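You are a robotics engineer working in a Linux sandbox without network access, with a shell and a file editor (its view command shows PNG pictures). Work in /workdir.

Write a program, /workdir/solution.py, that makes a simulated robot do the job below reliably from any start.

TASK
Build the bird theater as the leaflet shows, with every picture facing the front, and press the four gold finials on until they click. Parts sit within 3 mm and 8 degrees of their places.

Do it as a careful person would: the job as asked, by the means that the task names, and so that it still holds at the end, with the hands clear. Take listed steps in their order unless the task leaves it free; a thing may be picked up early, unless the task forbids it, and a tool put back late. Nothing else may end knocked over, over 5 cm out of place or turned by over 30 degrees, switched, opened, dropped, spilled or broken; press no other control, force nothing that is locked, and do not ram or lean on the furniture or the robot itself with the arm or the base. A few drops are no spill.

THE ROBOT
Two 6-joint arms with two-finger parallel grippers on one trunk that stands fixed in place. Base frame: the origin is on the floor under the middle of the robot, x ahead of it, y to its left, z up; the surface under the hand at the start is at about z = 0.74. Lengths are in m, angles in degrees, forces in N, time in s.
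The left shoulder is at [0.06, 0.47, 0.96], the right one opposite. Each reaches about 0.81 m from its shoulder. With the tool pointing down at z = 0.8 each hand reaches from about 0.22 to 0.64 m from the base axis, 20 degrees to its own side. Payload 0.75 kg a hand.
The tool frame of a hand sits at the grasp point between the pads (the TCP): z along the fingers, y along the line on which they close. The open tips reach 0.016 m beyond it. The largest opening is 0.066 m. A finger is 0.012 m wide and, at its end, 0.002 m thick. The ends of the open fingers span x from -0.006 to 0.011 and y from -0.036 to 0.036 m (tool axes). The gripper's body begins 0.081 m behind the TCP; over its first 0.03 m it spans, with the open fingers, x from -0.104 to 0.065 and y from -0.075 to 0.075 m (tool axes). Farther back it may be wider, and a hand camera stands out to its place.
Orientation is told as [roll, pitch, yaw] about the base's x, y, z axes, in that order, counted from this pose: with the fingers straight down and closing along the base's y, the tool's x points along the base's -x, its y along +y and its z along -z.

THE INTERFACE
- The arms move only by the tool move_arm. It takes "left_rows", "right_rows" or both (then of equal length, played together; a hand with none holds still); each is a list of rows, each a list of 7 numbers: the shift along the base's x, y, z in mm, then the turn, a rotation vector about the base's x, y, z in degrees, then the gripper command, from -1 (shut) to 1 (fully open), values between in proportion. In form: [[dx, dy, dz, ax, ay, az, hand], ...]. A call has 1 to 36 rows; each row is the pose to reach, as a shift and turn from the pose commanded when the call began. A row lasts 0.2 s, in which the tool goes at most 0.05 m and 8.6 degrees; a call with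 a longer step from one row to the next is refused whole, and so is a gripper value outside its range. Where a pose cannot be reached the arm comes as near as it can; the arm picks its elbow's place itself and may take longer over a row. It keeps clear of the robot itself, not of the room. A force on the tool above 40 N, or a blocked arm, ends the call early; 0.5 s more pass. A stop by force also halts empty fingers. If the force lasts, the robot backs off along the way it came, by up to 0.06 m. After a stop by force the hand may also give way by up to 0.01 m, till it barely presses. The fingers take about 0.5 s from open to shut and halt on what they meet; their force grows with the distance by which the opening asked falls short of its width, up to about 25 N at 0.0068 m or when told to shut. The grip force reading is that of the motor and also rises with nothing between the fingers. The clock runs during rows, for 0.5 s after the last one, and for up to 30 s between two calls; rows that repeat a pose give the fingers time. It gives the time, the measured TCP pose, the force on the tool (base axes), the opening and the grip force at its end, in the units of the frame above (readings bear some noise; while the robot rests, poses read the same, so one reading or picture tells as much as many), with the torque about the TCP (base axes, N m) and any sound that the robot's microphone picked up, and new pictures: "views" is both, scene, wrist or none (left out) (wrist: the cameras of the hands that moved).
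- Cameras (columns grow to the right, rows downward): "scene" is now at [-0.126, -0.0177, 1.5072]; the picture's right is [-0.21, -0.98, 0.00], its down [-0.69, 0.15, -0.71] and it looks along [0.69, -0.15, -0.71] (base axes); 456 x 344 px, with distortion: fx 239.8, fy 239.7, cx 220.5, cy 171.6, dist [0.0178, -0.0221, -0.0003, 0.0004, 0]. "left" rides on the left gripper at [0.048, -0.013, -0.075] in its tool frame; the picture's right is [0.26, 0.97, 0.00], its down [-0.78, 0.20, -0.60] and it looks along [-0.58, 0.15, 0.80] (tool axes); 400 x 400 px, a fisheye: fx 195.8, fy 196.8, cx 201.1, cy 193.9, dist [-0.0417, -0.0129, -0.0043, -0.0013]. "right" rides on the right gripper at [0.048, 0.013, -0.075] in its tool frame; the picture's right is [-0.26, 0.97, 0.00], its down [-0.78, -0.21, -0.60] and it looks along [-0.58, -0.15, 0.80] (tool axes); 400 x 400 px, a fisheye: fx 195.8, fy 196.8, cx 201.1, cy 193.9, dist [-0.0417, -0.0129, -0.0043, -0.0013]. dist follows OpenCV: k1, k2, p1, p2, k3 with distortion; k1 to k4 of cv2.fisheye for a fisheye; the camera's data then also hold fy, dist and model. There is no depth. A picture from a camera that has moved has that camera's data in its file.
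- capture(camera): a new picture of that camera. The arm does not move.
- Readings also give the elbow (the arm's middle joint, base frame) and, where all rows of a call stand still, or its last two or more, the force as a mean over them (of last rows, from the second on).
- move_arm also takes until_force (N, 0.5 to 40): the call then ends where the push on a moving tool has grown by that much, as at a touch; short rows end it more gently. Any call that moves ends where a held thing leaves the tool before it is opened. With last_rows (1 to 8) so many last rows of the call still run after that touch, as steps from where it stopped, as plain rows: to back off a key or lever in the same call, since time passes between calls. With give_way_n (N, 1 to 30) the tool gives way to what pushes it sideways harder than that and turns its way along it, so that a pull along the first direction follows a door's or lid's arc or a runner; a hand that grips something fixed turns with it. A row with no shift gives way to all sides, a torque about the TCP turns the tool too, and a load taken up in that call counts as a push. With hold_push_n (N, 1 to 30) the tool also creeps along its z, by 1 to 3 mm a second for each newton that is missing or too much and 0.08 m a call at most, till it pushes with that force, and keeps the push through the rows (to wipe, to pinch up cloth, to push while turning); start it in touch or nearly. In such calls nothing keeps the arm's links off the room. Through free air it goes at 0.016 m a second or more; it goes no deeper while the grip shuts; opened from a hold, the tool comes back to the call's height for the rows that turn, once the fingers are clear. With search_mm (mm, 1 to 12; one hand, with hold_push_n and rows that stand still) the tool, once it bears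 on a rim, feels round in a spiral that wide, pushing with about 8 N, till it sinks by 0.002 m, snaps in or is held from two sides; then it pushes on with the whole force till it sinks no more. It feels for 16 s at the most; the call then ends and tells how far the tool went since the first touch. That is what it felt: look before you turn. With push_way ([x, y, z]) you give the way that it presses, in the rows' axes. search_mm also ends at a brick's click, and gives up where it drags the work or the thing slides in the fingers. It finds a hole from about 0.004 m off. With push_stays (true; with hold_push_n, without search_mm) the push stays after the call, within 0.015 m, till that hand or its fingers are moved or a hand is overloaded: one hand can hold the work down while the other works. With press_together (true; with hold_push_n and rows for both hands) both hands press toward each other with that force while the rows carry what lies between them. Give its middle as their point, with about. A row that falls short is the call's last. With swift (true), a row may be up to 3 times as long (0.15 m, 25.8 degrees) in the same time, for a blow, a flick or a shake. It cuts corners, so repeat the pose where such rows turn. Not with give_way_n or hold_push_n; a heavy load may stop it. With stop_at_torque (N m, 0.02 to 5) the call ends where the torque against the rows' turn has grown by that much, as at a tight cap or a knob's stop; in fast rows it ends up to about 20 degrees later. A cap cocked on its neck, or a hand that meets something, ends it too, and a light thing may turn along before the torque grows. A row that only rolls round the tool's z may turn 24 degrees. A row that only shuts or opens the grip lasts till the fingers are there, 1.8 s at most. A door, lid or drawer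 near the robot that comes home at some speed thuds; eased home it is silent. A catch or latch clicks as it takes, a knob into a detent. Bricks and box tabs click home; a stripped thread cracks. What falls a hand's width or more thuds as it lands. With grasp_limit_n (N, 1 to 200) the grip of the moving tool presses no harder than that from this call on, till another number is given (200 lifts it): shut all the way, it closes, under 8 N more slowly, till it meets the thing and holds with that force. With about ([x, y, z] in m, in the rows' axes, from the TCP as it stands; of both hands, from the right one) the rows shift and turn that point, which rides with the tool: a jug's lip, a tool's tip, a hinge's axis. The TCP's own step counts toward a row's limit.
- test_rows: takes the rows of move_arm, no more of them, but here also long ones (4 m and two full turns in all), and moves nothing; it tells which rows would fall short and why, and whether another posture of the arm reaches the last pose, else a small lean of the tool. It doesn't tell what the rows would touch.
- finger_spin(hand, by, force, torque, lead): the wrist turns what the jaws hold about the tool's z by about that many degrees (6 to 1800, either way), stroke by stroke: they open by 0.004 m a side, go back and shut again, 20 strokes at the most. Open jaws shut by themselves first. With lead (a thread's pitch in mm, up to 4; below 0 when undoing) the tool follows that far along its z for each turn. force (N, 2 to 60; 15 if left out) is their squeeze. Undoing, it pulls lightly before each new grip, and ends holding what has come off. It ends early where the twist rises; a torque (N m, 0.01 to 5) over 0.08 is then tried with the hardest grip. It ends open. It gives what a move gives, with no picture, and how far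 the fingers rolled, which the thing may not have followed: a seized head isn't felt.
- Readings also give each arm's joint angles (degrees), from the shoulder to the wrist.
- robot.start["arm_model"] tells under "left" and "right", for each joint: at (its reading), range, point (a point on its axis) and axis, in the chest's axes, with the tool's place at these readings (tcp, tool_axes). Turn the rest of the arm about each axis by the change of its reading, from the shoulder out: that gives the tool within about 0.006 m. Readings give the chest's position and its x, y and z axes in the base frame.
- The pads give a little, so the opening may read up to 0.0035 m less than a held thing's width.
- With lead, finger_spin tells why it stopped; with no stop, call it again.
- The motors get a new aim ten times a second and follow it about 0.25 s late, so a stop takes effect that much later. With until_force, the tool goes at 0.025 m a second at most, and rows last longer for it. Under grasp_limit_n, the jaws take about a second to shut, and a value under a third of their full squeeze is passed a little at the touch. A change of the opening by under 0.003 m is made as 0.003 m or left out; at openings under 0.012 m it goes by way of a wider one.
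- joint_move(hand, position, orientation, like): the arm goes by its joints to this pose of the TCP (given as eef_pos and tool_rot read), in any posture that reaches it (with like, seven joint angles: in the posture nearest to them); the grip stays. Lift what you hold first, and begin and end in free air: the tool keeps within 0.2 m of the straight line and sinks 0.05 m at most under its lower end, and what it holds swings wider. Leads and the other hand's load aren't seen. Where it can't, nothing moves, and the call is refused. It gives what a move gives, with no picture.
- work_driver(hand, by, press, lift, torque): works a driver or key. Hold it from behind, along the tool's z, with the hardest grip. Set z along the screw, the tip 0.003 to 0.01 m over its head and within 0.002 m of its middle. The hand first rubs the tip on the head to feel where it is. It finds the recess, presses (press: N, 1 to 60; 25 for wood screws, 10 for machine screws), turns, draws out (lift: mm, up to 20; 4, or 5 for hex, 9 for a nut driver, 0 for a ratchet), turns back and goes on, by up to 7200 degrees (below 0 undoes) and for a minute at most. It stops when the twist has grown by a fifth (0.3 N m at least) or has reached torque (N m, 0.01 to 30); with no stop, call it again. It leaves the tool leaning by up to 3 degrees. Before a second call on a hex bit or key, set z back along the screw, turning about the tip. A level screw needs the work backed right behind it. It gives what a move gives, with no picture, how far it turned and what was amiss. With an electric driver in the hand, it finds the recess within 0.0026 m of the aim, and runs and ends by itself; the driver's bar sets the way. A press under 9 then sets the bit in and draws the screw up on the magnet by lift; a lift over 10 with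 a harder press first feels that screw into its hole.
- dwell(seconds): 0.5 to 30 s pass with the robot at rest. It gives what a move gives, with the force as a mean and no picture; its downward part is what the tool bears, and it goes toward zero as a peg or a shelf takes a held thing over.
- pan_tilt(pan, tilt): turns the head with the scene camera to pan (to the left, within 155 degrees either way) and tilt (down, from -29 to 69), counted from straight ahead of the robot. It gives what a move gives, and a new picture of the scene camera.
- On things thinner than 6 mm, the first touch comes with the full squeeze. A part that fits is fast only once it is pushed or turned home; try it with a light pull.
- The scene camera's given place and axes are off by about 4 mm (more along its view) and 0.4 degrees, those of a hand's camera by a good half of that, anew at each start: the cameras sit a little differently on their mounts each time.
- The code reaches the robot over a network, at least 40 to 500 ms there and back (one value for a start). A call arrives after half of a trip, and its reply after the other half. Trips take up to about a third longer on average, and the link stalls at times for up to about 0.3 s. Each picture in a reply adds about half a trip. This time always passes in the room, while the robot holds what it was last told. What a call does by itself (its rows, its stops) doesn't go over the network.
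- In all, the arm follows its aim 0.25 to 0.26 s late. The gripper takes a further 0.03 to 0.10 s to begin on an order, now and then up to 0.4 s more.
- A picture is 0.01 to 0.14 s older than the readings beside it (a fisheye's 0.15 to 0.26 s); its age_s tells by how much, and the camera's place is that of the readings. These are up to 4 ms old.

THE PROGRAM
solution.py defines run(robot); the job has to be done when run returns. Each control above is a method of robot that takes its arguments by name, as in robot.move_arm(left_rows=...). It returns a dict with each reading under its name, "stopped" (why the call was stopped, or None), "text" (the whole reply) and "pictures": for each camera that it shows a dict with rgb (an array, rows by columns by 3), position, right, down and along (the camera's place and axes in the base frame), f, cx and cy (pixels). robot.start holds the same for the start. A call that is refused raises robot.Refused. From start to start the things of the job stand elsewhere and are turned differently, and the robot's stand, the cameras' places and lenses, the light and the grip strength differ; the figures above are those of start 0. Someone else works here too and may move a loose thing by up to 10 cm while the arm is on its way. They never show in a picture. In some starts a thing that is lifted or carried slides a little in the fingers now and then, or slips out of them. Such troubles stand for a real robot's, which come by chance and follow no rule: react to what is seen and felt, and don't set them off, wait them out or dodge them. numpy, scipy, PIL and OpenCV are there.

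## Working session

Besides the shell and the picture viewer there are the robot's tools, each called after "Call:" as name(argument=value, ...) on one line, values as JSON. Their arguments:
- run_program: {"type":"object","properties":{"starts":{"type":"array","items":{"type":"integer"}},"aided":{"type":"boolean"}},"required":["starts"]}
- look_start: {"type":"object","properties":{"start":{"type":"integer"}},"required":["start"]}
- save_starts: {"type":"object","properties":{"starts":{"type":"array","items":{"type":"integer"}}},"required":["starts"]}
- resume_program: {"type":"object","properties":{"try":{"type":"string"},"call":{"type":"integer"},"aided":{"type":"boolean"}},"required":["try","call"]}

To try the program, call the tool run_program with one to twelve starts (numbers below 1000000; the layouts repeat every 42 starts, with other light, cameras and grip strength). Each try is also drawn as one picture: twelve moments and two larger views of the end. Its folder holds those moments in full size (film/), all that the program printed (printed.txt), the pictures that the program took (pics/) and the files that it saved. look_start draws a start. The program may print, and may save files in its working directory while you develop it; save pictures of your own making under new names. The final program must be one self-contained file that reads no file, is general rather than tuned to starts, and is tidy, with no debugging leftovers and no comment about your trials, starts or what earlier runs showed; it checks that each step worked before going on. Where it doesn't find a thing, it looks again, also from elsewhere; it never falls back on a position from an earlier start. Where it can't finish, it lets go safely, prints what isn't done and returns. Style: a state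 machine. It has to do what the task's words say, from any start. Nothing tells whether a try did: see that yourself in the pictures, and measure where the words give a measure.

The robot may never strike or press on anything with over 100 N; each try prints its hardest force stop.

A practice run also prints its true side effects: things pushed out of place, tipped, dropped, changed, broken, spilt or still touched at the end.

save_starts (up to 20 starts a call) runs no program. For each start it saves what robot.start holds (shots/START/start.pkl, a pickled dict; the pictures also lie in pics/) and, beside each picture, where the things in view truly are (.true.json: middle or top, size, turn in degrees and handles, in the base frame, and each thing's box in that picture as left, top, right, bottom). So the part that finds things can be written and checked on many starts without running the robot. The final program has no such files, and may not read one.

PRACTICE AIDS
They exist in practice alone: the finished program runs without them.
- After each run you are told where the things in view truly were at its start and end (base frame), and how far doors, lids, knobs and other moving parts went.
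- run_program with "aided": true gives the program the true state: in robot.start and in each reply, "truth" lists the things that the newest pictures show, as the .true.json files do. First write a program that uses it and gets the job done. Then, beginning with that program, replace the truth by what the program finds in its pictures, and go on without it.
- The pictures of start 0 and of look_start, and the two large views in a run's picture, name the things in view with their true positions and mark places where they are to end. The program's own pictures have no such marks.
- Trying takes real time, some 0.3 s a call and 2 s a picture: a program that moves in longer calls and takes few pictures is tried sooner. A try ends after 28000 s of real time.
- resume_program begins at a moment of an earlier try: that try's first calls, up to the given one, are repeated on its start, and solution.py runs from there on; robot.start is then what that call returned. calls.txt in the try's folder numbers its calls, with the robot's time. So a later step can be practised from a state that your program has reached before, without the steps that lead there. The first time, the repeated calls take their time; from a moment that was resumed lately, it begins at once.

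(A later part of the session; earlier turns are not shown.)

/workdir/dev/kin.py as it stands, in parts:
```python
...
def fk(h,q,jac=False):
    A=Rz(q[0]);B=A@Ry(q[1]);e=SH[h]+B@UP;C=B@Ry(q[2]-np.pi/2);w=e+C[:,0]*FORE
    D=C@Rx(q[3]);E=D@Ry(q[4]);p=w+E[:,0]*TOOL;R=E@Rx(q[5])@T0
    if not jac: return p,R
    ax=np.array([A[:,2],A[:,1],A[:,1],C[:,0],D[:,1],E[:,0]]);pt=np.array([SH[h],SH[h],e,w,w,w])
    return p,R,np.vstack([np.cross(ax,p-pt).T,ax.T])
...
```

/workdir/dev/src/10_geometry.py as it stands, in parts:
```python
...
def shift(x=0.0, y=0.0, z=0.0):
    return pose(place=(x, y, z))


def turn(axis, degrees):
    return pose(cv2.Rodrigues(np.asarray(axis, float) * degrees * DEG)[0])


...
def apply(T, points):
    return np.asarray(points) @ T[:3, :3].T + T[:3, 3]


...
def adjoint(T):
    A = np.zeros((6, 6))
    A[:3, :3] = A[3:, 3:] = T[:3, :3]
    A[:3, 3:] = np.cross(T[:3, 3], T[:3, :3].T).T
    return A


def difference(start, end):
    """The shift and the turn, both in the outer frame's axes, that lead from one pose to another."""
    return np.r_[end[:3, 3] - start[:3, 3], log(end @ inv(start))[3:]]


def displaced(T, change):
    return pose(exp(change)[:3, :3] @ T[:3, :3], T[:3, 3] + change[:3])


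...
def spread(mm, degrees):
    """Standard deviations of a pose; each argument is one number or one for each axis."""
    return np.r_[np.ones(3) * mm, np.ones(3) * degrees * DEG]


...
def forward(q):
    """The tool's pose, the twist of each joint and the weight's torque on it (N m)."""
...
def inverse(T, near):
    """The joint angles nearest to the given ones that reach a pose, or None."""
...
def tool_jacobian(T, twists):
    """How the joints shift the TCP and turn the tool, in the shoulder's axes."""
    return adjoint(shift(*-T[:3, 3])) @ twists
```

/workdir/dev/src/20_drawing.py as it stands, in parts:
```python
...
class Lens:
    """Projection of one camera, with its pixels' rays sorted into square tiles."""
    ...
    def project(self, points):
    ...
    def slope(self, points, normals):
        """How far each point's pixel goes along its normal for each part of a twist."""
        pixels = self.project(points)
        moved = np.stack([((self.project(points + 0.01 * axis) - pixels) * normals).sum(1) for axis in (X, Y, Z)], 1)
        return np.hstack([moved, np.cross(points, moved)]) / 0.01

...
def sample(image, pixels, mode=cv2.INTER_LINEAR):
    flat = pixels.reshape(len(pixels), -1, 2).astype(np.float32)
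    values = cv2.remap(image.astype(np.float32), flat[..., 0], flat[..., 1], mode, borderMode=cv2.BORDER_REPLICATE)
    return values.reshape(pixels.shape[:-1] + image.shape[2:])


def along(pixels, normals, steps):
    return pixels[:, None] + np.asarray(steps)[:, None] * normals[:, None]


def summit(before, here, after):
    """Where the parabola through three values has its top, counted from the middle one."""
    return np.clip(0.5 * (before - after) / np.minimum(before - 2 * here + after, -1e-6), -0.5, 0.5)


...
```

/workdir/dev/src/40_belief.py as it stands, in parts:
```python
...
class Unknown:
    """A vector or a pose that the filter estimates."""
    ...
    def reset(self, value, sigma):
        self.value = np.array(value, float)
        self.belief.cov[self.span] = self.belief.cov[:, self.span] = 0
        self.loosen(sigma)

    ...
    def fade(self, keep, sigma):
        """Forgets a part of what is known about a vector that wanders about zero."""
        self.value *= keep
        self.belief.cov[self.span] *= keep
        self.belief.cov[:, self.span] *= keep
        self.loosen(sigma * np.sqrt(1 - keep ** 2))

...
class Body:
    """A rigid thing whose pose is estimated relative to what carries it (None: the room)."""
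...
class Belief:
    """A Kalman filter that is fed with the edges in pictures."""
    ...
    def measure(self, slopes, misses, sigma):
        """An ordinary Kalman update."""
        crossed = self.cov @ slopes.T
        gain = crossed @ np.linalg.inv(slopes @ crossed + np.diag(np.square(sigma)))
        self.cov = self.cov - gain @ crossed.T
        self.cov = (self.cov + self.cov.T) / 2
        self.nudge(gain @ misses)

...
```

```bash
cd /workdir/dev/src && cat > 50_arm.py <<'E'
# ---------------------------------------------------------------------------------------------
# The arms
# ---------------------------------------------------------------------------------------------
class Trouble(Exception):
    """A step did not go as it should."""


WIDE_OPEN = 66


def hand_at(point, yaw, tilt=0.0):
    """The tool's pose with its fingertips at a point, leaning toward the yaw's side, camera behind."""
    return shift(*point) @ turn(Z, yaw) @ turn(Y, 180 - tilt) @ shift(*-FINGERTIP)


def camera_pose(picture):
    u, _, vt = np.linalg.svd(np.stack([picture['right'], picture['down'], picture['along']], 1))
    return pose(u @ vt, np.array(picture['position']) * 1000)


class Servo:
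    """Knows how far past a joint's goal the aim has to lie to get it through friction and sag."""
    STRAY = np.array([0.1, 0.12, 0.14, 0.12, 0.14, 0.15]) * DEG
    SCATTER = np.array([0.06, 0.07, 0.08, 0.08, 0.08, 0.1]) * DEG

    def __init__(self, q):
        self.belief = Belief()
        self.aim = shift(z=8) @ forward(q)[0]
        self.aim_error = Unknown(self.belief, np.zeros(6), spread((2, 2, 4), 1))
        self.sag = Unknown(self.belief, np.array([0, -0.16, -0.12, -0.6, -0.3, 0]) * DEG,
                           np.array([0.01, 0.04, 0.05, 0.3, 0.3, 0.01]) * DEG)
        self.friction = Unknown(self.belief, np.ones(6), np.array([0.4, 0.15, 0.2, 0.4, 0.4, 0.4]))
        self.stray = Unknown(self.belief, np.zeros(6), self.STRAY)

    @staticmethod
    def band(load):
        return np.array([0.16, 0.45 + 0.09 * abs(load[1]), 0.47, 0.17, 0.22, 0.17]) * DEG

    def lead(self, q, way):
        """Aim minus angle for joints that move (way +-1) or are to stay (way 0)."""
        load = forward(q)[2]
        return self.sag.value * load + self.stray.value + way * self.friction.value * self.band(load)

    def learn(self, aimed, way, q, travel):
        """Takes in where the joints came to rest after a free move."""
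        self.stray.fade(np.exp(-travel / (25 * DEG) - 0.02), self.STRAY)
        T, twists, load = forward(q)
        by_aim = np.linalg.solve(tool_jacobian(T, twists) + 1e-3 * np.eye(6),
                                 np.block([[np.eye(3), np.zeros((3, 3))], [np.zeros((3, 3)), T[:3, :3]]]))
        slopes = np.hstack([-by_aim, np.diag(load), np.diag(way * self.band(load)), np.eye(6)])
        misses = aimed - q - self.lead(q, way)
        self.belief.measure(slopes, misses, self.SCATTER / np.maximum(np.abs(way) ** 4, 0.01))
        error, self.aim_error.value = self.aim_error.value, np.zeros(6)
        self.aim = shift(*error[:3]) @ self.aim @ exp(np.r_[0, 0, 0, error[3:]])

    def lose_aim(self, q):
        """After a stop the robot aims at about where it stands."""
        self.aim = forward(q)[0]
        self.aim_error.reset(np.zeros(6), spread(6, 1.2))


class Arm:
    """One arm: its readings, its estimated errors, its camera and the rows that take it somewhere."""
    PLAY = np.array([0.035, 0.035, 0.04, 0.06, 0.06, 0.06]) * DEG

    def __init__(self, belief, side, start):
        self.belief, self.side, self.sign = belief, side, 1 if side == 'left' else -1
        self.base = Body(belief, 'shoulder', None, SHOULDER[side], spread(3, 0.3))
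        self.offsets = Unknown(belief, np.zeros(6), np.array([1, 1, 1, 2.5, 2.5, 3]) * DEG)
        self.flex = Unknown(belief, np.zeros(6), np.array([0.001, 0.03, 0.05, 0.6, 0.6, 0.001]) * DEG)
        self.play = Unknown(belief, np.zeros(6), self.PLAY)
        self.q = None
        self.read(start)
        picture = start['pictures'][side]
        mount = inv(SHOULDER[side] @ forward(self.q)[0]) @ camera_pose(picture)
        self.camera, self.lens = Body(belief, 'camera', self, mount, spread(2.3, 0.2)), Lens(picture)
        self.servo, self.grip, self.held = Servo(self.q), WIDE_OPEN, None

    def read(self, reply):
        """Takes the joint angles from a reply, refined by the tool pose in it."""
        q = np.delete(reply[self.side + '_joint angles'], 2) * JOINT_SIGNS[self.side] * DEG
        told = pose(Rotation.from_euler('xyz', reply[self.side + '_tool_rot'], degrees=True).as_matrix(),
                    np.array(reply[self.side + '_eef_pos']) * 1000) @ turn(Y, 180)
        T, twists, _ = forward(q)
        weights = 1 / spread(0.1, 0.05)
        rows = np.vstack([tool_jacobian(T, twists) * weights[:, None], np.eye(6) / (0.04 * DEG)])
        misses = np.r_[difference(SHOULDER[self.side] @ T, told) * weights, np.zeros(6)]
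        q = q + np.linalg.lstsq(rows, misses, rcond=None)[0]
        self.travel = 0 if self.q is None else np.abs(q - self.q).max()
        self.play.fade(np.exp(-self.travel / (4 * DEG) - 0.03), self.PLAY)
        self.q, self.opening = q, reply[self.side + '_opening'] * 1000

    def error(self, q):
        """True minus read joint angles."""
        return self.offsets.value + self.play.value + self.flex.value * forward(q)[2]

    def pose_at(self, q):
        return self.base.pose @ forward(q + self.error(q))[0]

    @property
    def pose(self):
        return self.pose_at(self.q)

    def locate(self):
        base, slopes = self.base.locate()
        T, twists, load = forward(self.q + self.error(self.q))
        slopes[:, self.offsets.span] = slopes[:, self.play.span] = twists = adjoint(base) @ twists
        slopes[:, self.flex.span] = twists * load
        return base @ T, slopes

    def joints_for(self, T, near=None):
        """The readings at which the tool truly has this pose, or None."""
        near = np.array([0, 0, 1.5, 0, 1.5, 0]) if near is None else near
        q = inverse(inv(self.base.pose) @ T, near)
        if q is None:
            return None
        q = q - self.error(q)
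        return q if (q > JOINT_RANGE[0]).all() and (q < JOINT_RANGE[1]).all() else None

    def line(self, goal, pace, start=None):
        """Joint angles, row by row, along the straight line to a pose. pace: mm a row."""
        q = self.q if start is None else start
        begin = self.pose_at(q)
        change = difference(begin, goal)
        path = []
        for part in eased(max(norm(change[:3]) / pace, norm(change[3:]) / DEG / min(5.5, pace / 3))):
            q = self.joints_for(displaced(begin, part * change), q)
            if q is None:
                raise Trouble('the %s arm cannot reach there' % self.side)
            path.append(q)
        return path

    def swing(self, goal, pace, start=None):
        """Joint angles, row by row, for turning all joints evenly to a pose."""
        start, end = self.q if start is None else start, self.joints_for(goal)
        if end is None:
            raise Trouble('the %s arm cannot reach there' % self.side)
        poses = [forward(start + part * (end - start))[0] for part in np.linspace(0, 1, 9)]
        steps = np.array([difference(a, b) for a, b in zip(poses, poses[1:])])
        rows = 8 * max(norm(steps[:, :3], axis=1).max() / pace, norm(steps[:, 3:], axis=1).max() / (6.5 * DEG))
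        return [start + part * (end - start) for part in eased(rows)]

    def trim(self, goal, point, weights):
        """Joint angles that bring a point of the tool nearer to its goal. Since a joint never stops
        just where it should, only those are moved that gain more than they scatter."""
        T, twists, _ = forward(self.q + self.error(self.q))
        twists, T = adjoint(self.base.pose) @ twists, self.base.pose @ T
        miss = difference(T @ shift(*point), goal @ shift(*point)) * weights
        slopes = tool_jacobian(T @ shift(*point), twists) * weights[:, None]
        options = []
        for chosen in itertools.product((0, 1), repeat=6):
            some = slopes * chosen
            step = np.linalg.solve(some.T @ some + np.eye(6), some.T @ miss)
            options.append((norm(some @ step - miss) ** 2 + ((some * Servo.SCATTER) ** 2).sum(), step))
        return self.q + min(options, key=lambda option: option[0])[1]

    def rows(self, path, hold):
        """Aims for a path: first the slack is taken up, and last, unless they are to hold against a
        load, the joints are relieved so that they do not creep on. Also gives the way of each joint."""
        steps = np.diff([self.q] + path, axis=0)
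        ways, way = [], np.zeros(6)
        for step in steps:
            way = np.clip(way + step / (0.02 * DEG), -1, 1)
            ways.append(way)
        goals = [(self.q, ways[0])] + list(zip(path, ways)) + [(path[-1], way)] * 2 + [(path[-1], way * hold)]
        return [q + self.servo.lead(q, w) for q, w in goals], way

    def finger_poses(self, T, opening):
        return [(s, T @ shift(y=s * max(opening, 0) / 2)) for s in (1, -1)]

    def things(self):
        """The hand, for drawing."""
        T = self.pose
        return [(PALM, T)] + [(FINGER[s], at) for s, at in self.finger_poses(T, self.opening)]

    def points(self, T, opening):
        """Points all over the hand."""
        return np.vstack([apply(T, PALM_POINTS)] + [apply(at, FINGER_POINTS * [1, s, 1])
                                                    for s, at in self.finger_poses(T, opening)])

    def find_fingers(self, rgb):
        """Learns from the fingers' outline how the camera sits on the hand."""
        points, tangents = [], []
        for s, at in self.finger_poses(np.eye(4), self.opening):
            corners = apply(at, FINGER_OUTLINE * [1, s, 1])
            for a, b, parts in zip(corners, corners[1:], (10, 4, 12)):
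                points += [a + part * (b - a) for part in (np.arange(parts) + 1) / (parts + 1)]
                tangents += [s * (b - a)] * parts
        grey, mount = cv2.GaussianBlur(rgb.mean(2), (0, 0), 0.7), self.camera.local.value
        for reach in (16, 10, 6, 3):
            seen = apply(inv(mount), points)
            pixels = self.lens.project(seen)
            normals = (self.lens.project(seen + 1e-3 * np.array(tangents) @ mount[:3, :3]) - pixels)[:, ::-1] * [-1, 1]
            normals /= norm(normals, axis=1, keepdims=True)
            steps = np.arange(-reach - 3, reach + 3.1, 0.5)
            shades = sample(grey, along(pixels, normals, steps))
            rise = shades[:, 2:] - shades[:, :-2]
            score = rise[:, 4:-4] * (shades[:, :-10] < 85)
            each, k = np.arange(len(points)), score.argmax(1) + 4
            shifts = steps[k + 1] + 0.5 * summit(rise[each, k - 1], rise[each, k], rise[each, k + 1])
            slopes, step = -self.lens.slope(seen, normals), np.zeros(6)
            prior = np.diag(spread(2.3, 0.2) ** -2.0)
            for width in (reach, reach / 3, 0.7, 0.5):
                weights = (score.max(1) > 14) / (1 + ((shifts - slopes @ step) / width) ** 2) ** 2
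                step = np.linalg.solve(slopes.T * weights @ slopes / 0.25 + prior,
                                       slopes.T * weights @ shifts / 0.25 - prior @ log(inv(self.camera.local.value) @ mount))
            shifts, last = shifts + slopes @ log(inv(self.camera.local.value) @ mount), shifts
            mount = mount @ exp(step)
        if weights.sum() < 0.4 * len(points):
            return False
        by_state = np.zeros((len(points), len(self.belief.cov)))
        by_state[:, self.camera.local.span] = slopes
        self.belief.measure(by_state, shifts, 0.6 / np.sqrt(weights + 1e-6))
        return True


def eased(rows):
    """Fractions of a way, one for each row, with a gentle start and end."""
    count = max(1, int(np.ceil(rows)))
    speeds = np.r_[0.5, np.ones(count - 1), 0.5] if count > 1 else np.ones(1)
    return np.cumsum(speeds) / speeds.sum()


class Rig:
    """The robot and what it has seen: moves the arms, takes pictures and keeps the belief up to date."""

    def __init__(self, robot):
        self.robot, self.belief = robot, Belief()
        self.left, self.right = self.arms = [Arm(self.belief, side, robot.start) for side in ('left', 'right')]
        self.head = Body(self.belief, 'head', None, np.eye(4), spread(5, 0.5))
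        self.head_lens = Lens(robot.start['pictures']['scene'])
        self.bodies, self.heard = {}, ''

    def add(self, name, carrier, local, sigma):
        self.bodies[name] = Body(self.belief, name, carrier, local, sigma)
        return self.bodies[name]

    def send(self, aims, **options):
        """Plays joint aims, given for each arm that is to move."""
        count, rows = max(map(len, aims.values())), {}
        for arm, path in aims.items():
            poses = [forward(q)[0] for q in path + path[-1:] * (count - len(path))]
            rows[arm.side + '_rows'] = [(difference(arm.servo.aim, T) / spread(1, 1)).tolist() + [arm.grip / 33 - 1]
                                        for T in poses]
            arm.servo.aim = poses[-1]
        reply = self.robot.move_arm(**rows, **options)
        self.heard += reply['text']
        for arm in self.arms:
            arm.read(reply)
        if reply['stopped']:
            for arm in aims:
                arm.servo.lose_aim(arm.q)
            raise Trouble('the move was stopped: %s' % reply['stopped'])

    def move(self, paths, free=True, hold=False):
        """Follows a joint path with each arm. free: nothing but the arm's own friction is in the way."""
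        for first in range(0, max(map(len, paths.values())), 32):
            plans = {arm: arm.rows(path[first:first + 32], hold) for arm, path in paths.items() if path[first:]}
            self.send({arm: aims for arm, (aims, _) in plans.items()})
            for arm, (aims, way) in plans.items():
                if free:
                    arm.servo.learn(aims[-2], way, arm.q, arm.travel)

    def set_grip(self, openings):
        """Opens or shuts the fingers while the arms stand still."""
        for arm, opening in openings.items():
            arm.grip = opening
        self.send({arm: [arm.q + arm.servo.lead(arm.q, 0)] * 4 for arm in openings})

    def settle(self, arm, goal, point=FINGERTIP, within=0.5, weights=1 / spread((1, 1, 1.5), 0.8), tries=6):
        """Corrects the arm in free air until a point of the tool is at its goal. Gives the last miss."""
        for _ in range(tries):
            miss = norm(difference(arm.pose @ shift(*point), goal @ shift(*point)) * weights)
            q = arm.trim(goal, point, weights)
            if miss < within or np.abs(q - arm.q).max() < 1e-9:
                break
            self.move({arm: [q]})
        return norm(difference(arm.pose @ shift(*point), goal @ shift(*point)) * weights)

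    def picture(self, arm):
        return self.robot.capture(camera=arm.side)['pictures'][arm.side]['rgb'].astype(np.float32)

    def observe(self, lens, rgb, camera):
        hands = [thing for arm in self.arms for thing in arm.things()]
        return self.belief.observe(lens, rgb, camera, list(self.bodies.values()), hands)

    def look(self, arm):
        return self.observe(arm.lens, self.picture(arm), arm.camera)


E
cat > ../harness.py <<'E'

# ---- development harness (not part of the final program) ----
import pickle, sys, time, os, io, traceback
np.set_printoptions(precision=2, suppress=True, linewidth=200)
class _P(pickle.Pickler):
    def persistent_id(self, o):
        if isinstance(o, Lens): return ('lens', o.focal, o.middle, o.dist, o.fisheye, o.height, o.width)
        if isinstance(o, _Robot): return ('robot',)
    def reducer_override(self, o):
        return NotImplemented
_LENS = {}
class _U(pickle.Unpickler):
    robot = None
    def find_class(self, m, n):
        return globals()[n] if n in globals() and not m.startswith(('numpy', 'scipy', 'builtins')) else super().find_class(m, n)
    def persistent_load(self, p):
        if p[0] == 'robot': return self.robot
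        k = (tuple(p[1]), tuple(p[2]))
        if k not in _LENS:
            _LENS[k] = Lens(dict(f=p[1][0], fy=p[1][1], cx=p[2][0], cy=p[2][1], dist=p[3], model='fisheye' if p[4] else 'radial', rgb=np.zeros((p[5], p[6], 3))))
        return _LENS[k]
def _dump(o, path):
    import types
    m = sys.modules.setdefault(Lens.__module__, types.ModuleType(Lens.__module__))
    for k, v in list(globals().items()):
        if isinstance(v, type) and v.__module__ == Lens.__module__: setattr(m, k, v)
    with open(path, 'wb') as f: _P(f).dump(o)
def _load(path, robot=None):
    with open(path, 'rb') as f:
        u = _U(f); u.robot = robot; return u.load()
class _Robot:
    def __init__(s, r): s.r = r; s.start = r.start; s.Refused = r.Refused; s.n = 0; s.t = 0; s.last = r.start; s.truth = r.start.get('truth'); s.log = []
    def __getattr__(s, k):
        def call(**kw):
            r = getattr(s.r, k)(**kw); s.n += 1; s.t = r.get('t', s.t)
            if 't' in r: s.last = r
            if r.get('truth'): s.truth = r['truth']
            s.log.append((s.n, k, kw, {a: b for a, b in r.items() if a != 'pictures'}))
            extra = [l for l in r.get('text', '').split('\n') if l and not l.startswith(('t:', 'left', 'right', 'chest', 'head pan')) and 'picture' not in l and k != 'capture']
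            if extra or r.get('stopped'): note('  REPLY', r.get('stopped'), extra)
            return r
        return call
_R = None; _OUT = None; _K = [0]
def note(*a):
    print('[%d %.0fs]' % ((_R.n, _R.t) if _R else (0, 0)), *a, file=_OUT, flush=True)
_observe = Rig.observe
def _logged(self, lens, rgb, camera, *a, **k):
    if _R is None: return _observe(self, lens, rgb, camera, *a, **k)
    _K[0] += 1; side = camera.carrier.side if camera.carrier else 'head'
    _dump((self, lens, rgb.astype(np.uint8), camera, _R.truth), 'obs/%04d.pkl' % _R.n)
    T0 = inv(camera.pose) @ self.bodies['board'].pose; t = time.process_time()
    rep = _observe(self, lens, rgb, camera, *a, **k)
    d = log(inv(camera.pose) @ self.bodies['board'].pose @ inv(T0))
    note('  look', side, 'jump %.1fmm %.2fdeg %.1fs' % (norm(d[:3]), norm(d[3:]) / DEG, time.process_time() - t), ' '.join('%s:%d/%.2f' % (n.replace(' card', '').replace('inial ', '').replace(' wall', 'W'), c, f) for n, (c, f) in rep.items() if c > 8))
    return rep
Rig.observe = _logged
def truth(name):
    return [(np.array(t['centre']) * 1000, t['yaw'], t['tilt']) for t in (_R.truth or []) if name in t['name']]
def run(robot):
    global _R, _OUT
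    _OUT = open('out.txt', 'w'); os.makedirs('obs', exist_ok=True); os.makedirs('snap', exist_ok=True)
    _R = _Robot(robot)
    try: main(_R)
    except Exception:
        note(traceback.format_exc()); print(traceback.format_exc()[-400:])
    finally:
        pickle.dump(_R.log, open('log.pkl', 'wb'))
E
cat > ../e7.py <<'E'
def main(robot):
    rig=Rig(robot); rng=np.random.default_rng(1)
    for arm in rig.arms:
        note(arm.find_fingers(robot.start['pictures'][arm.side]['rgb'].astype(np.float32)), arm.camera.local.value[:3,3], np.sqrt(np.diag(rig.belief.cov)[arm.camera.local.span])/spread(1,1))
    rig.move({a:a.swing(hand_at((350,a.sign*350,980),0),35) for a in rig.arms})
    arm=rig.right
    for p,yaw,tilt in [((400,-140,900),90,0),((300,-300,900),90,0),((440,-100,900),90,25),((380,-160,900),0,0)]:
        G=hand_at(p,yaw,tilt); rig.move({arm:arm.swing(shift(z=40)@G,35)}); rig.move({arm:arm.line(G,20)})
        note('arrive',difference(arm.pose,G)/spread(1,1),arm.servo.friction.value)
        for k in range(8):
            H=shift(*rng.normal(0,[1,3][k%2],3))@G; P=np.array([3,0,55.]); W=1/spread((1,1,3),1.5); s=''
            for i in range(6):
                q=arm.trim(H,P,W); q0=arm.q
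                if np.abs(q-q0).max()<1e-9: break
                rig.move({arm:[q]}); d=difference(arm.pose@shift(*P),H@shift(*P))/spread(1,1)
                note('   want',(q-q0)/DEG,'got',(arm.q-q0)/DEG,'miss',d)
                if norm(d*W*spread(1,1))<.3: break
            note('end',i)
        q0=arm.q; r=robot.dwell(seconds=3); arm.read(r); note('creep',(arm.q-q0)/DEG)
E
cat > ../mk <<'E'
#!/bin/bash
# mk [experiment files]: builds /workdir/solution.py with the harness, and dev/lib.py for offline use
cd /workdir/dev; cat src/*.py harness.py > lib.py; cat lib.py "$@" > ../solution.py; python3 -m py_compile ../solution.py
E
chmod +x ../mk; ../mk e7.py; cd ..; cat > /tmp/f.py <<'E'
import sys,time; sys.path.insert(0,'/workdir/dev')
t=time.time()
from lib import *
print(time.time()-t,len(FINGER_POINTS),len(PALM_POINTS))
import kin
q=np.array([.3,.2,1.5,.3,1.,.4]); T,S,g=forward(q); p,R=kin.fk('right',q); print(SHOULDER['right']@T,p,R,g,inverse(T,q))
class R: start=pickle.load(open('/workdir/shots/22/start.pkl','rb'))
rig=Rig(R); print(time.time()-t)
for arm in rig.arms:
    print(arm.find_fingers(R.start['pictures'][arm.side]['rgb'].astype(np.float32)), arm.camera.local.value[:3,3], np.sqrt(np.diag(rig.belief.cov)[arm.camera.local.span])/spread(1,1))
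    t=time.time(); p=arm.swing(hand_at((350,arm.sign*350,980),0),35); a,w=arm.rows(p,False); print(len(p),time.time()-t,arm.pose_at(p[-1]))
    t=time.time(); arm.trim(shift(1)@arm.pose,FINGERTIP,1/spread(1,1));print(time.time()-t)
E
python3 /tmp/f.py
```

```text
0.32726168632507324 994 2822
[[  -0.93    0.13    0.34  524.64]
 [   0.26    0.9     0.37 -274.29]
 [  -0.26    0.43   -0.87 1030.45]
 [   0.      0.      0.      1.  ]] [ 0.52 -0.27  1.03] [[-0.93  0.13  0.34]
 [ 0.26  0.9   0.37]
 [-0.26  0.43 -0.87]] [ 0.    6.4   4.03 -0.17  0.28 -0.  ] [0.3 0.2 1.5 0.3 1.  0.4]
0.8801288604736328
True [ 46.79 -12.28 -73.52] [0.33 0.31 0.23 0.18 0.18 0.1 ]
10 0.006585359573364258 [[ -1.    0.    0.  353.5]
 [ -0.    1.   -0.  350. ]
 [ -0.   -0.   -1.  996.5]
 [  0.    0.    0.    1. ]]
0.0020563602447509766
True [ 44.56  10.28 -73.79] [0.32 0.3  0.23 0.18 0.18 0.09]
6 0.0053288936614990234 [[  -1.    -0.     0.   353.5]
 [  -0.     1.     0.  -350. ]
 [  -0.     0.    -1.   996.5]
 [   0.     0.     0.     1. ]]
0.002038240432739258
```

Call:
run_program(starts=[22], aided=true)

```text
start 22: the program ran to its end; ended at 304 s after 163 calls; force stops 0; side effects: none; picture: runs/012_start22/film.png
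truly, at the start (base frame, m): grooved wall middle [0.516, 0.22, 0.793], turned -180.0 degrees; grooved wall middle [0.325, -0.414, 0.793], turned 90.0 degrees; sky card middle [0.49, 0.085, 0.796], turned -90.0 degrees; green hedge card middle [0.43, 0.22, 0.796], turned -90.0 degrees; yellow leaf card middle [0.385, 0.085, 0.796], turned -90.0 degrees; brown leaf card middle [0.305, 0.22, 0.796], turned -90.0 degrees; red curtain card middle [0.279, 0.085, 0.797], turned -90.0 degrees; robin cutout middle [0.285, -0.214, 0.785], turned -90.0 degrees; purple flower cutout middle [0.285, -0.275, 0.78], turned -90.0 degrees; fern cutout middle [0.285, -0.335, 0.778], turned -90.0 degrees; theater roof middle [0.46, -0.28, 0.761], turned -90.0 degrees; gold finial middle [0.357, -0.196, 0.758], turned 8.0 degrees; gold finial middle [0.346, -0.271, 0.758], turned -113.0 degrees; gold finial middle [0.36, -0.308, 0.758], turned -145.0 degrees; gold finial middle [0.347, -0.349, 0.761], turned -90.0 degrees; theater floor middle [0.395, -0.08, 0.807], turned -90.0 degrees
truly, at the end (base frame, m): grooved wall middle [0.516, 0.22, 0.793], turned -180.0 degrees; grooved wall middle [0.325, -0.414, 0.793], turned 90.0 degrees; sky card middle [0.49, 0.085, 0.796], turned -90.0 degrees; green hedge card middle [0.43, 0.22, 0.796], turned -90.0 degrees; yellow leaf card middle [0.385, 0.085, 0.796], turned -90.0 degrees; brown leaf card middle [0.305, 0.22, 0.796], turned -90.0 degrees; red curtain card middle [0.279, 0.085, 0.797], turned -90.0 degrees; robin cutout middle [0.285, -0.214, 0.785], turned -90.0 degrees; purple flower cutout middle [0.285, -0.275, 0.78], turned -90.0 degrees; fern cutout middle [0.285, -0.335, 0.778], turned -90.0 degrees; theater roof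 middle [0.46, -0.28, 0.761], turned -90.0 degrees; gold finial middle [0.357, -0.196, 0.758], turned 8.0 degrees; gold finial middle [0.346, -0.271, 0.758], turned -113.0 degrees; gold finial middle [0.36, -0.308, 0.758], turned -145.0 degrees; gold finial middle [0.347, -0.349, 0.761], turned -90.0 degrees; theater floor middle [0.395, -0.08, 0.807], turned -90.0 degrees
```

```bash
cd /workdir/runs && d=$(ls -d */ | tail -1); cat $d/printed.txt | head; cut -c1-170 $d/out.txt | head -90; grep -c want $d/out.txt; grep creep $d/out.txt
```

```text
[0 0s] True [ 46.79 -12.28 -73.52] [0.33 0.31 0.23 0.18 0.18 0.1 ]
[0 0s] True [ 44.56  10.28 -73.79] [0.32 0.3  0.23 0.18 0.18 0.09]
[3 11s] arrive [-0.16 -0.68  0.   -0.06  0.04  0.21] [1.05 0.91 1.06 0.9  0.91 0.74]
[4 13s]    want [ 0.    0.    0.    0.    0.   -0.23] got [-0.   -0.    0.07  0.02 -0.22 -0.36] miss [-0.23 -0.38  0.65 -0.18  0.14 -0.14]
[5 14s]    want [0.   0.   0.   0.   0.1  0.13] got [-0.01 -0.03  0.02  0.05  0.43 -0.01] miss [ 1.26  0.91  0.47  0.07 -0.2  -0.13]
[6 16s]    want [ 0.    0.    0.    0.   -0.34  0.11] got [-0.01 -0.   -0.01  0.19 -0.3   0.07] miss [ 0.77 -0.58  0.4  -0.28 -0.1   0.01]
[7 18s]    want [ 0.    0.    0.   -0.22  0.    0.  ] got [-0.06 -0.02  0.04  0.02 -0.03 -0.09] miss [ 0.49 -0.22  0.41 -0.3  -0.11 -0.01]
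[8 20s]    want [ 0.    0.    0.   -0.12  0.    0.  ] got [-0.01 -0.02  0.04 -0.   -0.05 -0.  ] miss [ 0.43 -0.19  0.45 -0.32 -0.08 -0.  ]
[9 21s]    want [ 0.    0.    0.   -0.11  0.    0.  ] got [-0.   -0.    0.02 -0.    0.   -0.  ] miss [ 0.52 -0.1   0.54 -0.3  -0.1  -0.  ]
[9 21s] end 5
[10 23s]    want [ 0.47 -0.19  0.    0.    0.39  0.47] got [ 0.48 -0.27  0.07 -0.12  0.06  0.5 ] miss [-1.15 -0.48 -0.38 -0.32  0.08 -0.01]
[11 25s]    want [0.   0.   0.   0.1  0.26 0.  ] got [-0.   -0.03  0.03 -0.06  0.21  0.01] miss [-0.61  0.44 -0.49 -0.13 -0.02 -0.02]
[12 26s]    want [0.   0.   0.   0.17 0.   0.  ] got [ 0.    0.    0.02  0.22  0.15 -0.08] miss [ 0.62  0.32 -0.38 -0.16 -0.29 -0.05]
[13 28s]    want [ 0.    0.    0.    0.   -0.15  0.  ] got [-0.01 -0.01 -0.   -0.   -0.18 -0.  ] miss [ 0.01 -0.2  -0.45 -0.29 -0.16 -0.04]
[13 28s] end 4
[14 30s]    want [ 0.    0.18  0.   -0.93 -0.23  0.3 ] got [ 0.01  0.25  0.02 -0.8   0.01  0.01] miss [ 1.46  0.42  0.75  0.46  0.18 -0.26]
[15 32s]    want [ 0.   -0.09  0.   -0.16 -0.26  0.3 ] got [ 0.   -0.02  0.01 -0.33 -0.33  0.5 ] miss [-0.53  0.33  0.58  0.43  0.65  0.14]
[16 33s]    want [ 0.    0.    0.    0.16  0.   -0.18] got [-0.01 -0.01  0.01  0.37  0.03 -0.14] miss [ 0.65 -0.62  0.53  0.2   0.38  0.11]
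[17 35s]    want [ 0.   0.   0.  -0.2  0.   0. ] got [ 0.02  0.    0.01 -0.54 -0.09  0.07] miss [-1.11  0.61  0.51  0.5   0.8  -0.  ]
[18 37s]    want [0.   0.   0.   0.3  0.08 0.  ] got [-0.02 -0.02  0.02  0.38  0.11 -0.11] miss [ 0.29 -0.02  0.44  0.32  0.47  0.02]
[18 37s] end 5
[19 38s]    want [-0.49 -0.2   0.    0.58 -0.11 -0.68] got [-0.57 -0.17 -0.01  0.69 -0.2  -0.83] miss [-0.49 -0.08  0.25 -0.42  0.29 -0.04]
[20 40s]    want [0.  0.  0.  0.  0.1 0. ] got [-0.01 -0.01  0.01  0.02  0.1  -0.01] miss [-0.12  0.24  0.24 -0.37  0.2  -0.03]
[20 40s] end 2
[21 42s]    want [0.   0.23 0.   0.27 0.19 0.  ] got [0.03 0.02 0.05 0.2  0.35 0.03] miss [ 0.42  0.54 -1.42 -0.2  -0.24  0.02]
[22 44s]    want [ 0.    0.17  0.    0.   -0.22  0.  ] got [-0.01  0.24  0.   -0.02 -0.38 -0.04] miss [-0.6  -0.2   0.62 -0.28 -0.13 -0.01]
[23 45s]    want [0.   0.   0.   0.   0.13 0.  ] got [ 0.04 -0.02  0.12 -0.15  0.09  0.09] miss [-0.04  0.77  1.06 -0.05 -0.17 -0.  ]
[24 47s]    want [ 0.   -0.17  0.    0.13  0.    0.  ] got [ 0.01 -0.28  0.04  0.07 -0.15 -0.  ] miss [-0.47 -0.12 -1.07 -0.36  0.07  0.01]
[25 49s]    want [0.   0.17 0.   0.   0.   0.  ] got [-0.03  0.06  0.08  0.01 -0.12 -0.01] miss [-0.55  0.03 -0.19 -0.36  0.05  0.03]
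[26 50s]    want [0.   0.   0.   0.09 0.09 0.  ] got [-0.02 -0.03  0.03  0.19  0.14 -0.05] miss [ 0.41  0.06 -0.27 -0.4  -0.18  0.05]
[26 50s] end 5
[27 52s]    want [ 0.    0.4  -0.51 -0.42  0.    0.  ] got [ 0.01  0.5  -0.53 -0.51 -0.03  0.08] miss [-0.29  0.16  0.81 -0.09  0.21 -0.02]
[27 52s] end 1
[28 54s]    want [ 0.   -0.21  0.    0.43  0.57  0.  ] got [ 0.03 -0.19  0.02  0.42  0.49  0.  ] miss [-0.01 -0.28  0.27 -0.15 -0.31  0.07]
[28 54s] end 1
[29 56s]    want [ 0.34 -0.13 -0.41  0.    0.    0.26] got [ 0.31 -0.1  -0.33  0.07  0.08  0.3 ] miss [ 0.72  0.56  0.8  -0.45 -0.11  0.08]
[30 58s]    want [ 0.    0.    0.    0.   -0.19  0.  ] got [ 0.    0.   -0.02  0.   -0.    0.  ] miss [ 0.63  0.47  0.7  -0.46 -0.09  0.08]
[31 59s]    want [ 0.    0.    0.    0.   -0.17  0.  ] got [-0.01 -0.01 -0.02  0.02 -0.04 -0.01] miss [ 0.43  0.22  0.52 -0.53 -0.06  0.09]
[32 61s]    want [ 0.   -0.1   0.    0.    0.   -0.12] got [ 0.03 -0.05  0.08 -0.01 -0.21  0.01] miss [ 0.16 -0.28  0.55 -0.64  0.08  0.07]
[33 63s]    want [ 0.    0.    0.   -0.08  0.    0.  ] got [ 0.   -0.03  0.07  0.   -0.09 -0.  ] miss [ 0.15 -0.29  0.69 -0.67  0.11  0.07]
[34 64s]    want [ 0.    0.    0.   -0.08  0.    0.  ] got [-0.01 -0.02  0.02 -0.01 -0.01 -0.  ] miss [ 0.08 -0.18  0.63 -0.68  0.12  0.07]
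[34 64s] end 5
[35 68s] creep [-0.02 -0.    0.01  0.02  0.   -0.01]
[37 73s] arrive [ 0.6   0.7   0.34 -0.1  -0.17 -0.3 ] [0.88 0.92 1.03 1.07 0.83 0.76]
[38 75s]    want [0.   0.   0.   0.   0.51 0.31] got [-0.01  0.02  0.   -0.02  0.34  0.5 ] miss [-0.75 -0.27  0.27  0.13 -0.46  0.2 ]
[39 77s]    want [ 0.   -0.1   0.    0.    0.2  -0.18] got [ 0.   -0.03  0.   -0.01  0.14  0.  ] miss [-0.29  0.08  0.13  0.2  -0.54  0.2 ]
[40 79s]    want [ 0.    0.    0.    0.    0.   -0.16] got [-0.01 -0.04  0.03  0.02 -0.03 -0.01] miss [-0.28  0.04  0.04  0.16 -0.52  0.21]
[41 80s]    want [ 0.    0.    0.    0.    0.   -0.18] got [0. 0. 0. 0. 0. 0.] miss [-0.28  0.04  0.04  0.16 -0.52  0.21]
[42 82s]    want [ 0.    0.    0.    0.    0.   -0.18] got [-0.   -0.01  0.01 -0.    0.01 -0.  ] miss [-0.19  0.13  0.05  0.16 -0.53  0.21]
[43 84s]    want [ 0.    0.    0.    0.    0.   -0.19] got [ 0.03  0.   -0.04  0.    0.29 -0.29] miss [ 0.7   0.54 -0.15  0.3  -0.73 -0.11]
[43 84s] end 5
[44 86s]    want [ 0.24 -0.14  0.    0.   -0.74  0.35] got [ 0.16 -0.03 -0.   -0.01 -0.68  0.12] miss [ 0.07  0.64  0.54 -0.11 -0.14 -0.14]
[45 87s]    want [ 0.09 -0.17  0.    0.    0.    0.22] got [ 0.14 -0.21 -0.01  0.03  0.03  0.11] miss [ 0.3  -0.24 -0.6  -0.24 -0.   -0.16]
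[46 89s]    want [ 0.   0.   0.  -0.1  0.   0.2] got [ 0.09 -0.02  0.01 -0.33  0.    0.28] miss [-0.17  0.42 -0.7  -0.02  0.18 -0.13]
[47 91s]    want [0.   0.   0.   0.11 0.   0.  ] got [-0.01 -0.02 -0.02  0.23  0.   -0.17] miss [ 0.19 -0.34 -0.88 -0.21  0.09 -0.17]
[48 92s]    want [ 0.    0.11  0.   -0.1   0.    0.21] got [ 0.03  0.01 -0.03 -0.12  0.08  0.16] miss [ 0.13 -0.02 -1.   -0.09  0.1  -0.1 ]
[49 94s]    want [0.   0.08 0.   0.   0.   0.  ] got [-0.04  0.25 -0.    0.03  0.22 -0.08] miss [ 1.17  0.87  0.24  0.16 -0.28 -0.13]
[49 94s] end 5
[50 96s]    want [-0.66  0.17  0.    0.   -0.77 -0.53] got [-0.61  0.32 -0.06 -0.04 -0.53 -0.33] miss [ 0.85  0.51  0.61  0.03 -0.05  0.12]
[51 98s]    want [ 0.   -0.1   0.    0.   -0.18 -0.13] got [-0.   -0.02 -0.07  0.01  0.   -0.  ] miss [ 0.44  0.21  0.21 -0.02  0.02  0.12]
[52 99s]    want [ 0.   -0.15  0.    0.    0.   -0.15] got [ 0.02 -0.19  0.    0.03 -0.19 -0.36] miss [-0.4  -0.66 -0.77 -0.26  0.31 -0.24]
[53 101s]    want [0.   0.29 0.   0.   0.   0.24] got [ 0.02  0.18 -0.03  0.01 -0.12  0.31] miss [-0.66 -1.02  0.03 -0.26  0.29  0.05]
[54 103s]    want [ 0.    0.    0.   -0.11  0.26  0.  ] got [-0.01 -0.02  0.   -0.01  0.01 -0.  ] miss [-0.68 -0.94 -0.05 -0.25  0.29  0.06]
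[55 104s]    want [ 0.    0.    0.   -0.1   0.25  0.  ] got [-0.01 -0.02 -0.02 -0.    0.01 -0.  ] miss [-0.78 -0.95 -0.21 -0.26  0.31  0.06]
[55 104s] end 5
[56 106s]    want [ 0.    0.78 -1.36  0.    0.98  0.  ] got [-0.03  0.87 -1.65 -0.02  1.29 -0.01] miss [-0.45 -0.23 -0.85  0.05 -0.09  0.07]
[57 108s]    want [0.  0.2 0.  0.  0.  0. ] got [-0.03  0.09  0.02  0.01  0.03 -0.01] miss [-0.21  0.07 -0.33  0.11 -0.2   0.09]
[57 108s] end 1
[58 110s]    want [ 0.21 -1.31  1.98  0.   -0.89  0.12] got [ 0.1  -1.51  2.26  0.   -0.79  0.1 ] miss [ 1.34  1.68  0.3   0.08 -0.16  0.09]
[59 111s]    want [ 0.12  0.    0.    0.   -0.46  0.  ] got [ 0.14 -0.   -0.02 -0.01 -0.44  0.02] miss [ 0.02 -0.1   0.18 -0.18  0.22 -0.03]
[59 111s] end 1
[60 113s]    want [-0.44  0.35  0.    0.    0.   -0.41] got [-0.39  0.33 -0.03  0.    0.15 -0.4 ] miss [ 0.57  0.1  -0.45  0.09 -0.16 -0.04]
[61 115s]    want [ 0.    0.    0.    0.   -0.12  0.  ] got [-0.   -0.01 -0.02 -0.01 -0.14  0.  ] miss [-0.06 -0.28 -0.58 -0.   -0.02 -0.04]
[62 116s]    want [0.   0.11 0.   0.   0.   0.  ] got [-0.01  0.11  0.    0.    0.1  -0.01] miss [ 0.43  0.13  0.    0.12 -0.19 -0.03]
[63 118s]    want [ 0.   -0.13  0.    0.    0.    0.  ] got [ 0.02 -0.2   0.01 -0.01 -0.21  0.01] miss [-0.53 -0.67 -1.   -0.11  0.15 -0.05]
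[64 120s]    want [0.   0.33 0.   0.   0.   0.  ] got [-0.02  0.4  -0.04  0.02 -0.04 -0.01] miss [-0.31 -0.51  0.87  0.06 -0.13 -0.04]
[65 122s]    want [ 0.   -0.18  0.    0.    0.19  0.  ] got [-0.   -0.12  0.04 -0.01  0.23  0.  ] miss [ 0.54  0.14  0.4   0.15 -0.24 -0.04]
[65 122s] end 5
[66 123s]    want [ 0.44 -0.43  0.    0.   -0.22  0.48] got [ 0.46 -0.56 -0.01 -0.08 -0.29  0.6 ] miss [-0.55 -0.16 -0.54 -0.3   0.5   0.07]
[67 125s]    want [0.   0.24 0.   0.   0.   0.  ] got [ 0.03  0.21 -0.03 -0.04  0.17 -0.02] miss [ 0.21  0.4   0.42 -0.06  0.22 -0.  ]
[68 127s]    want [ 0.   -0.13  0.    0.    0.    0.  ] got [ 0.02 -0.32 -0.02  0.    0.11  0.01] miss [ 0.1   0.2  -1.33 -0.19  0.41 -0.01]
[69 129s]    want [ 0.    0.29  0.    0.   -0.15  0.  ] got [-0.02  0.27  0.03 -0.03 -0.37 -0.  ] miss [-0.8  -0.18  0.2  -0.21  0.48 -0.01]
[70 130s]    want [0.   0.   0.   0.08 0.18 0.  ] got [ 0.    0.01 -0.    0.02  0.03 -0.  ] miss [-0.66 -0.17  0.23 -0.21  0.45 -0.01]
[71 132s]    want [0.   0.   0.   0.   0.15 0.  ] got [-0.01 -0.02  0.02  0.01  0.1  -0.01] miss [-0.19  0.14  0.24 -0.16  0.35  0.  ]
[71 132s] end 5
[72 134s]    want [ 0.17  0.27  0.    0.   -0.28  0.16] got [ 0.15  0.38 -0.03  0.01 -0.03  0.12] miss [ 0.88  0.73  0.61  0.02  0.09 -0.02]
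[73 136s]    want [ 0.    0.    0.    0.   -0.25  0.  ] got [ 0.   -0.05  0.03 -0.02 -0.09  0.  ] miss [ 0.6   0.6   0.47 -0.03  0.19 -0.03]
[74 137s]    want [ 0.    0.    0.    0.   -0.18  0.  ] got [ 0.    0.02 -0.04  0.01 -0.13 -0.  ] miss [-0.06  0.05  0.36 -0.13  0.32 -0.03]
[74 137s] end 2
[75 141s] creep [-0.   -0.01  0.04 -0.   -0.05 -0.  ]
150
[35 68s] creep [-0.02 -0.    0.01  0.02  0.   -0.01]
[75 141s] creep [-0.   -0.01  0.04 -0.   -0.05 -0.  ]
[123 229s] creep [-0.   -0.05  0.09 -0.   -0.03 -0.01]
[163 304s] creep [ 0.01 -0.02 -0.08  0.03 -0.    0.  ]
```

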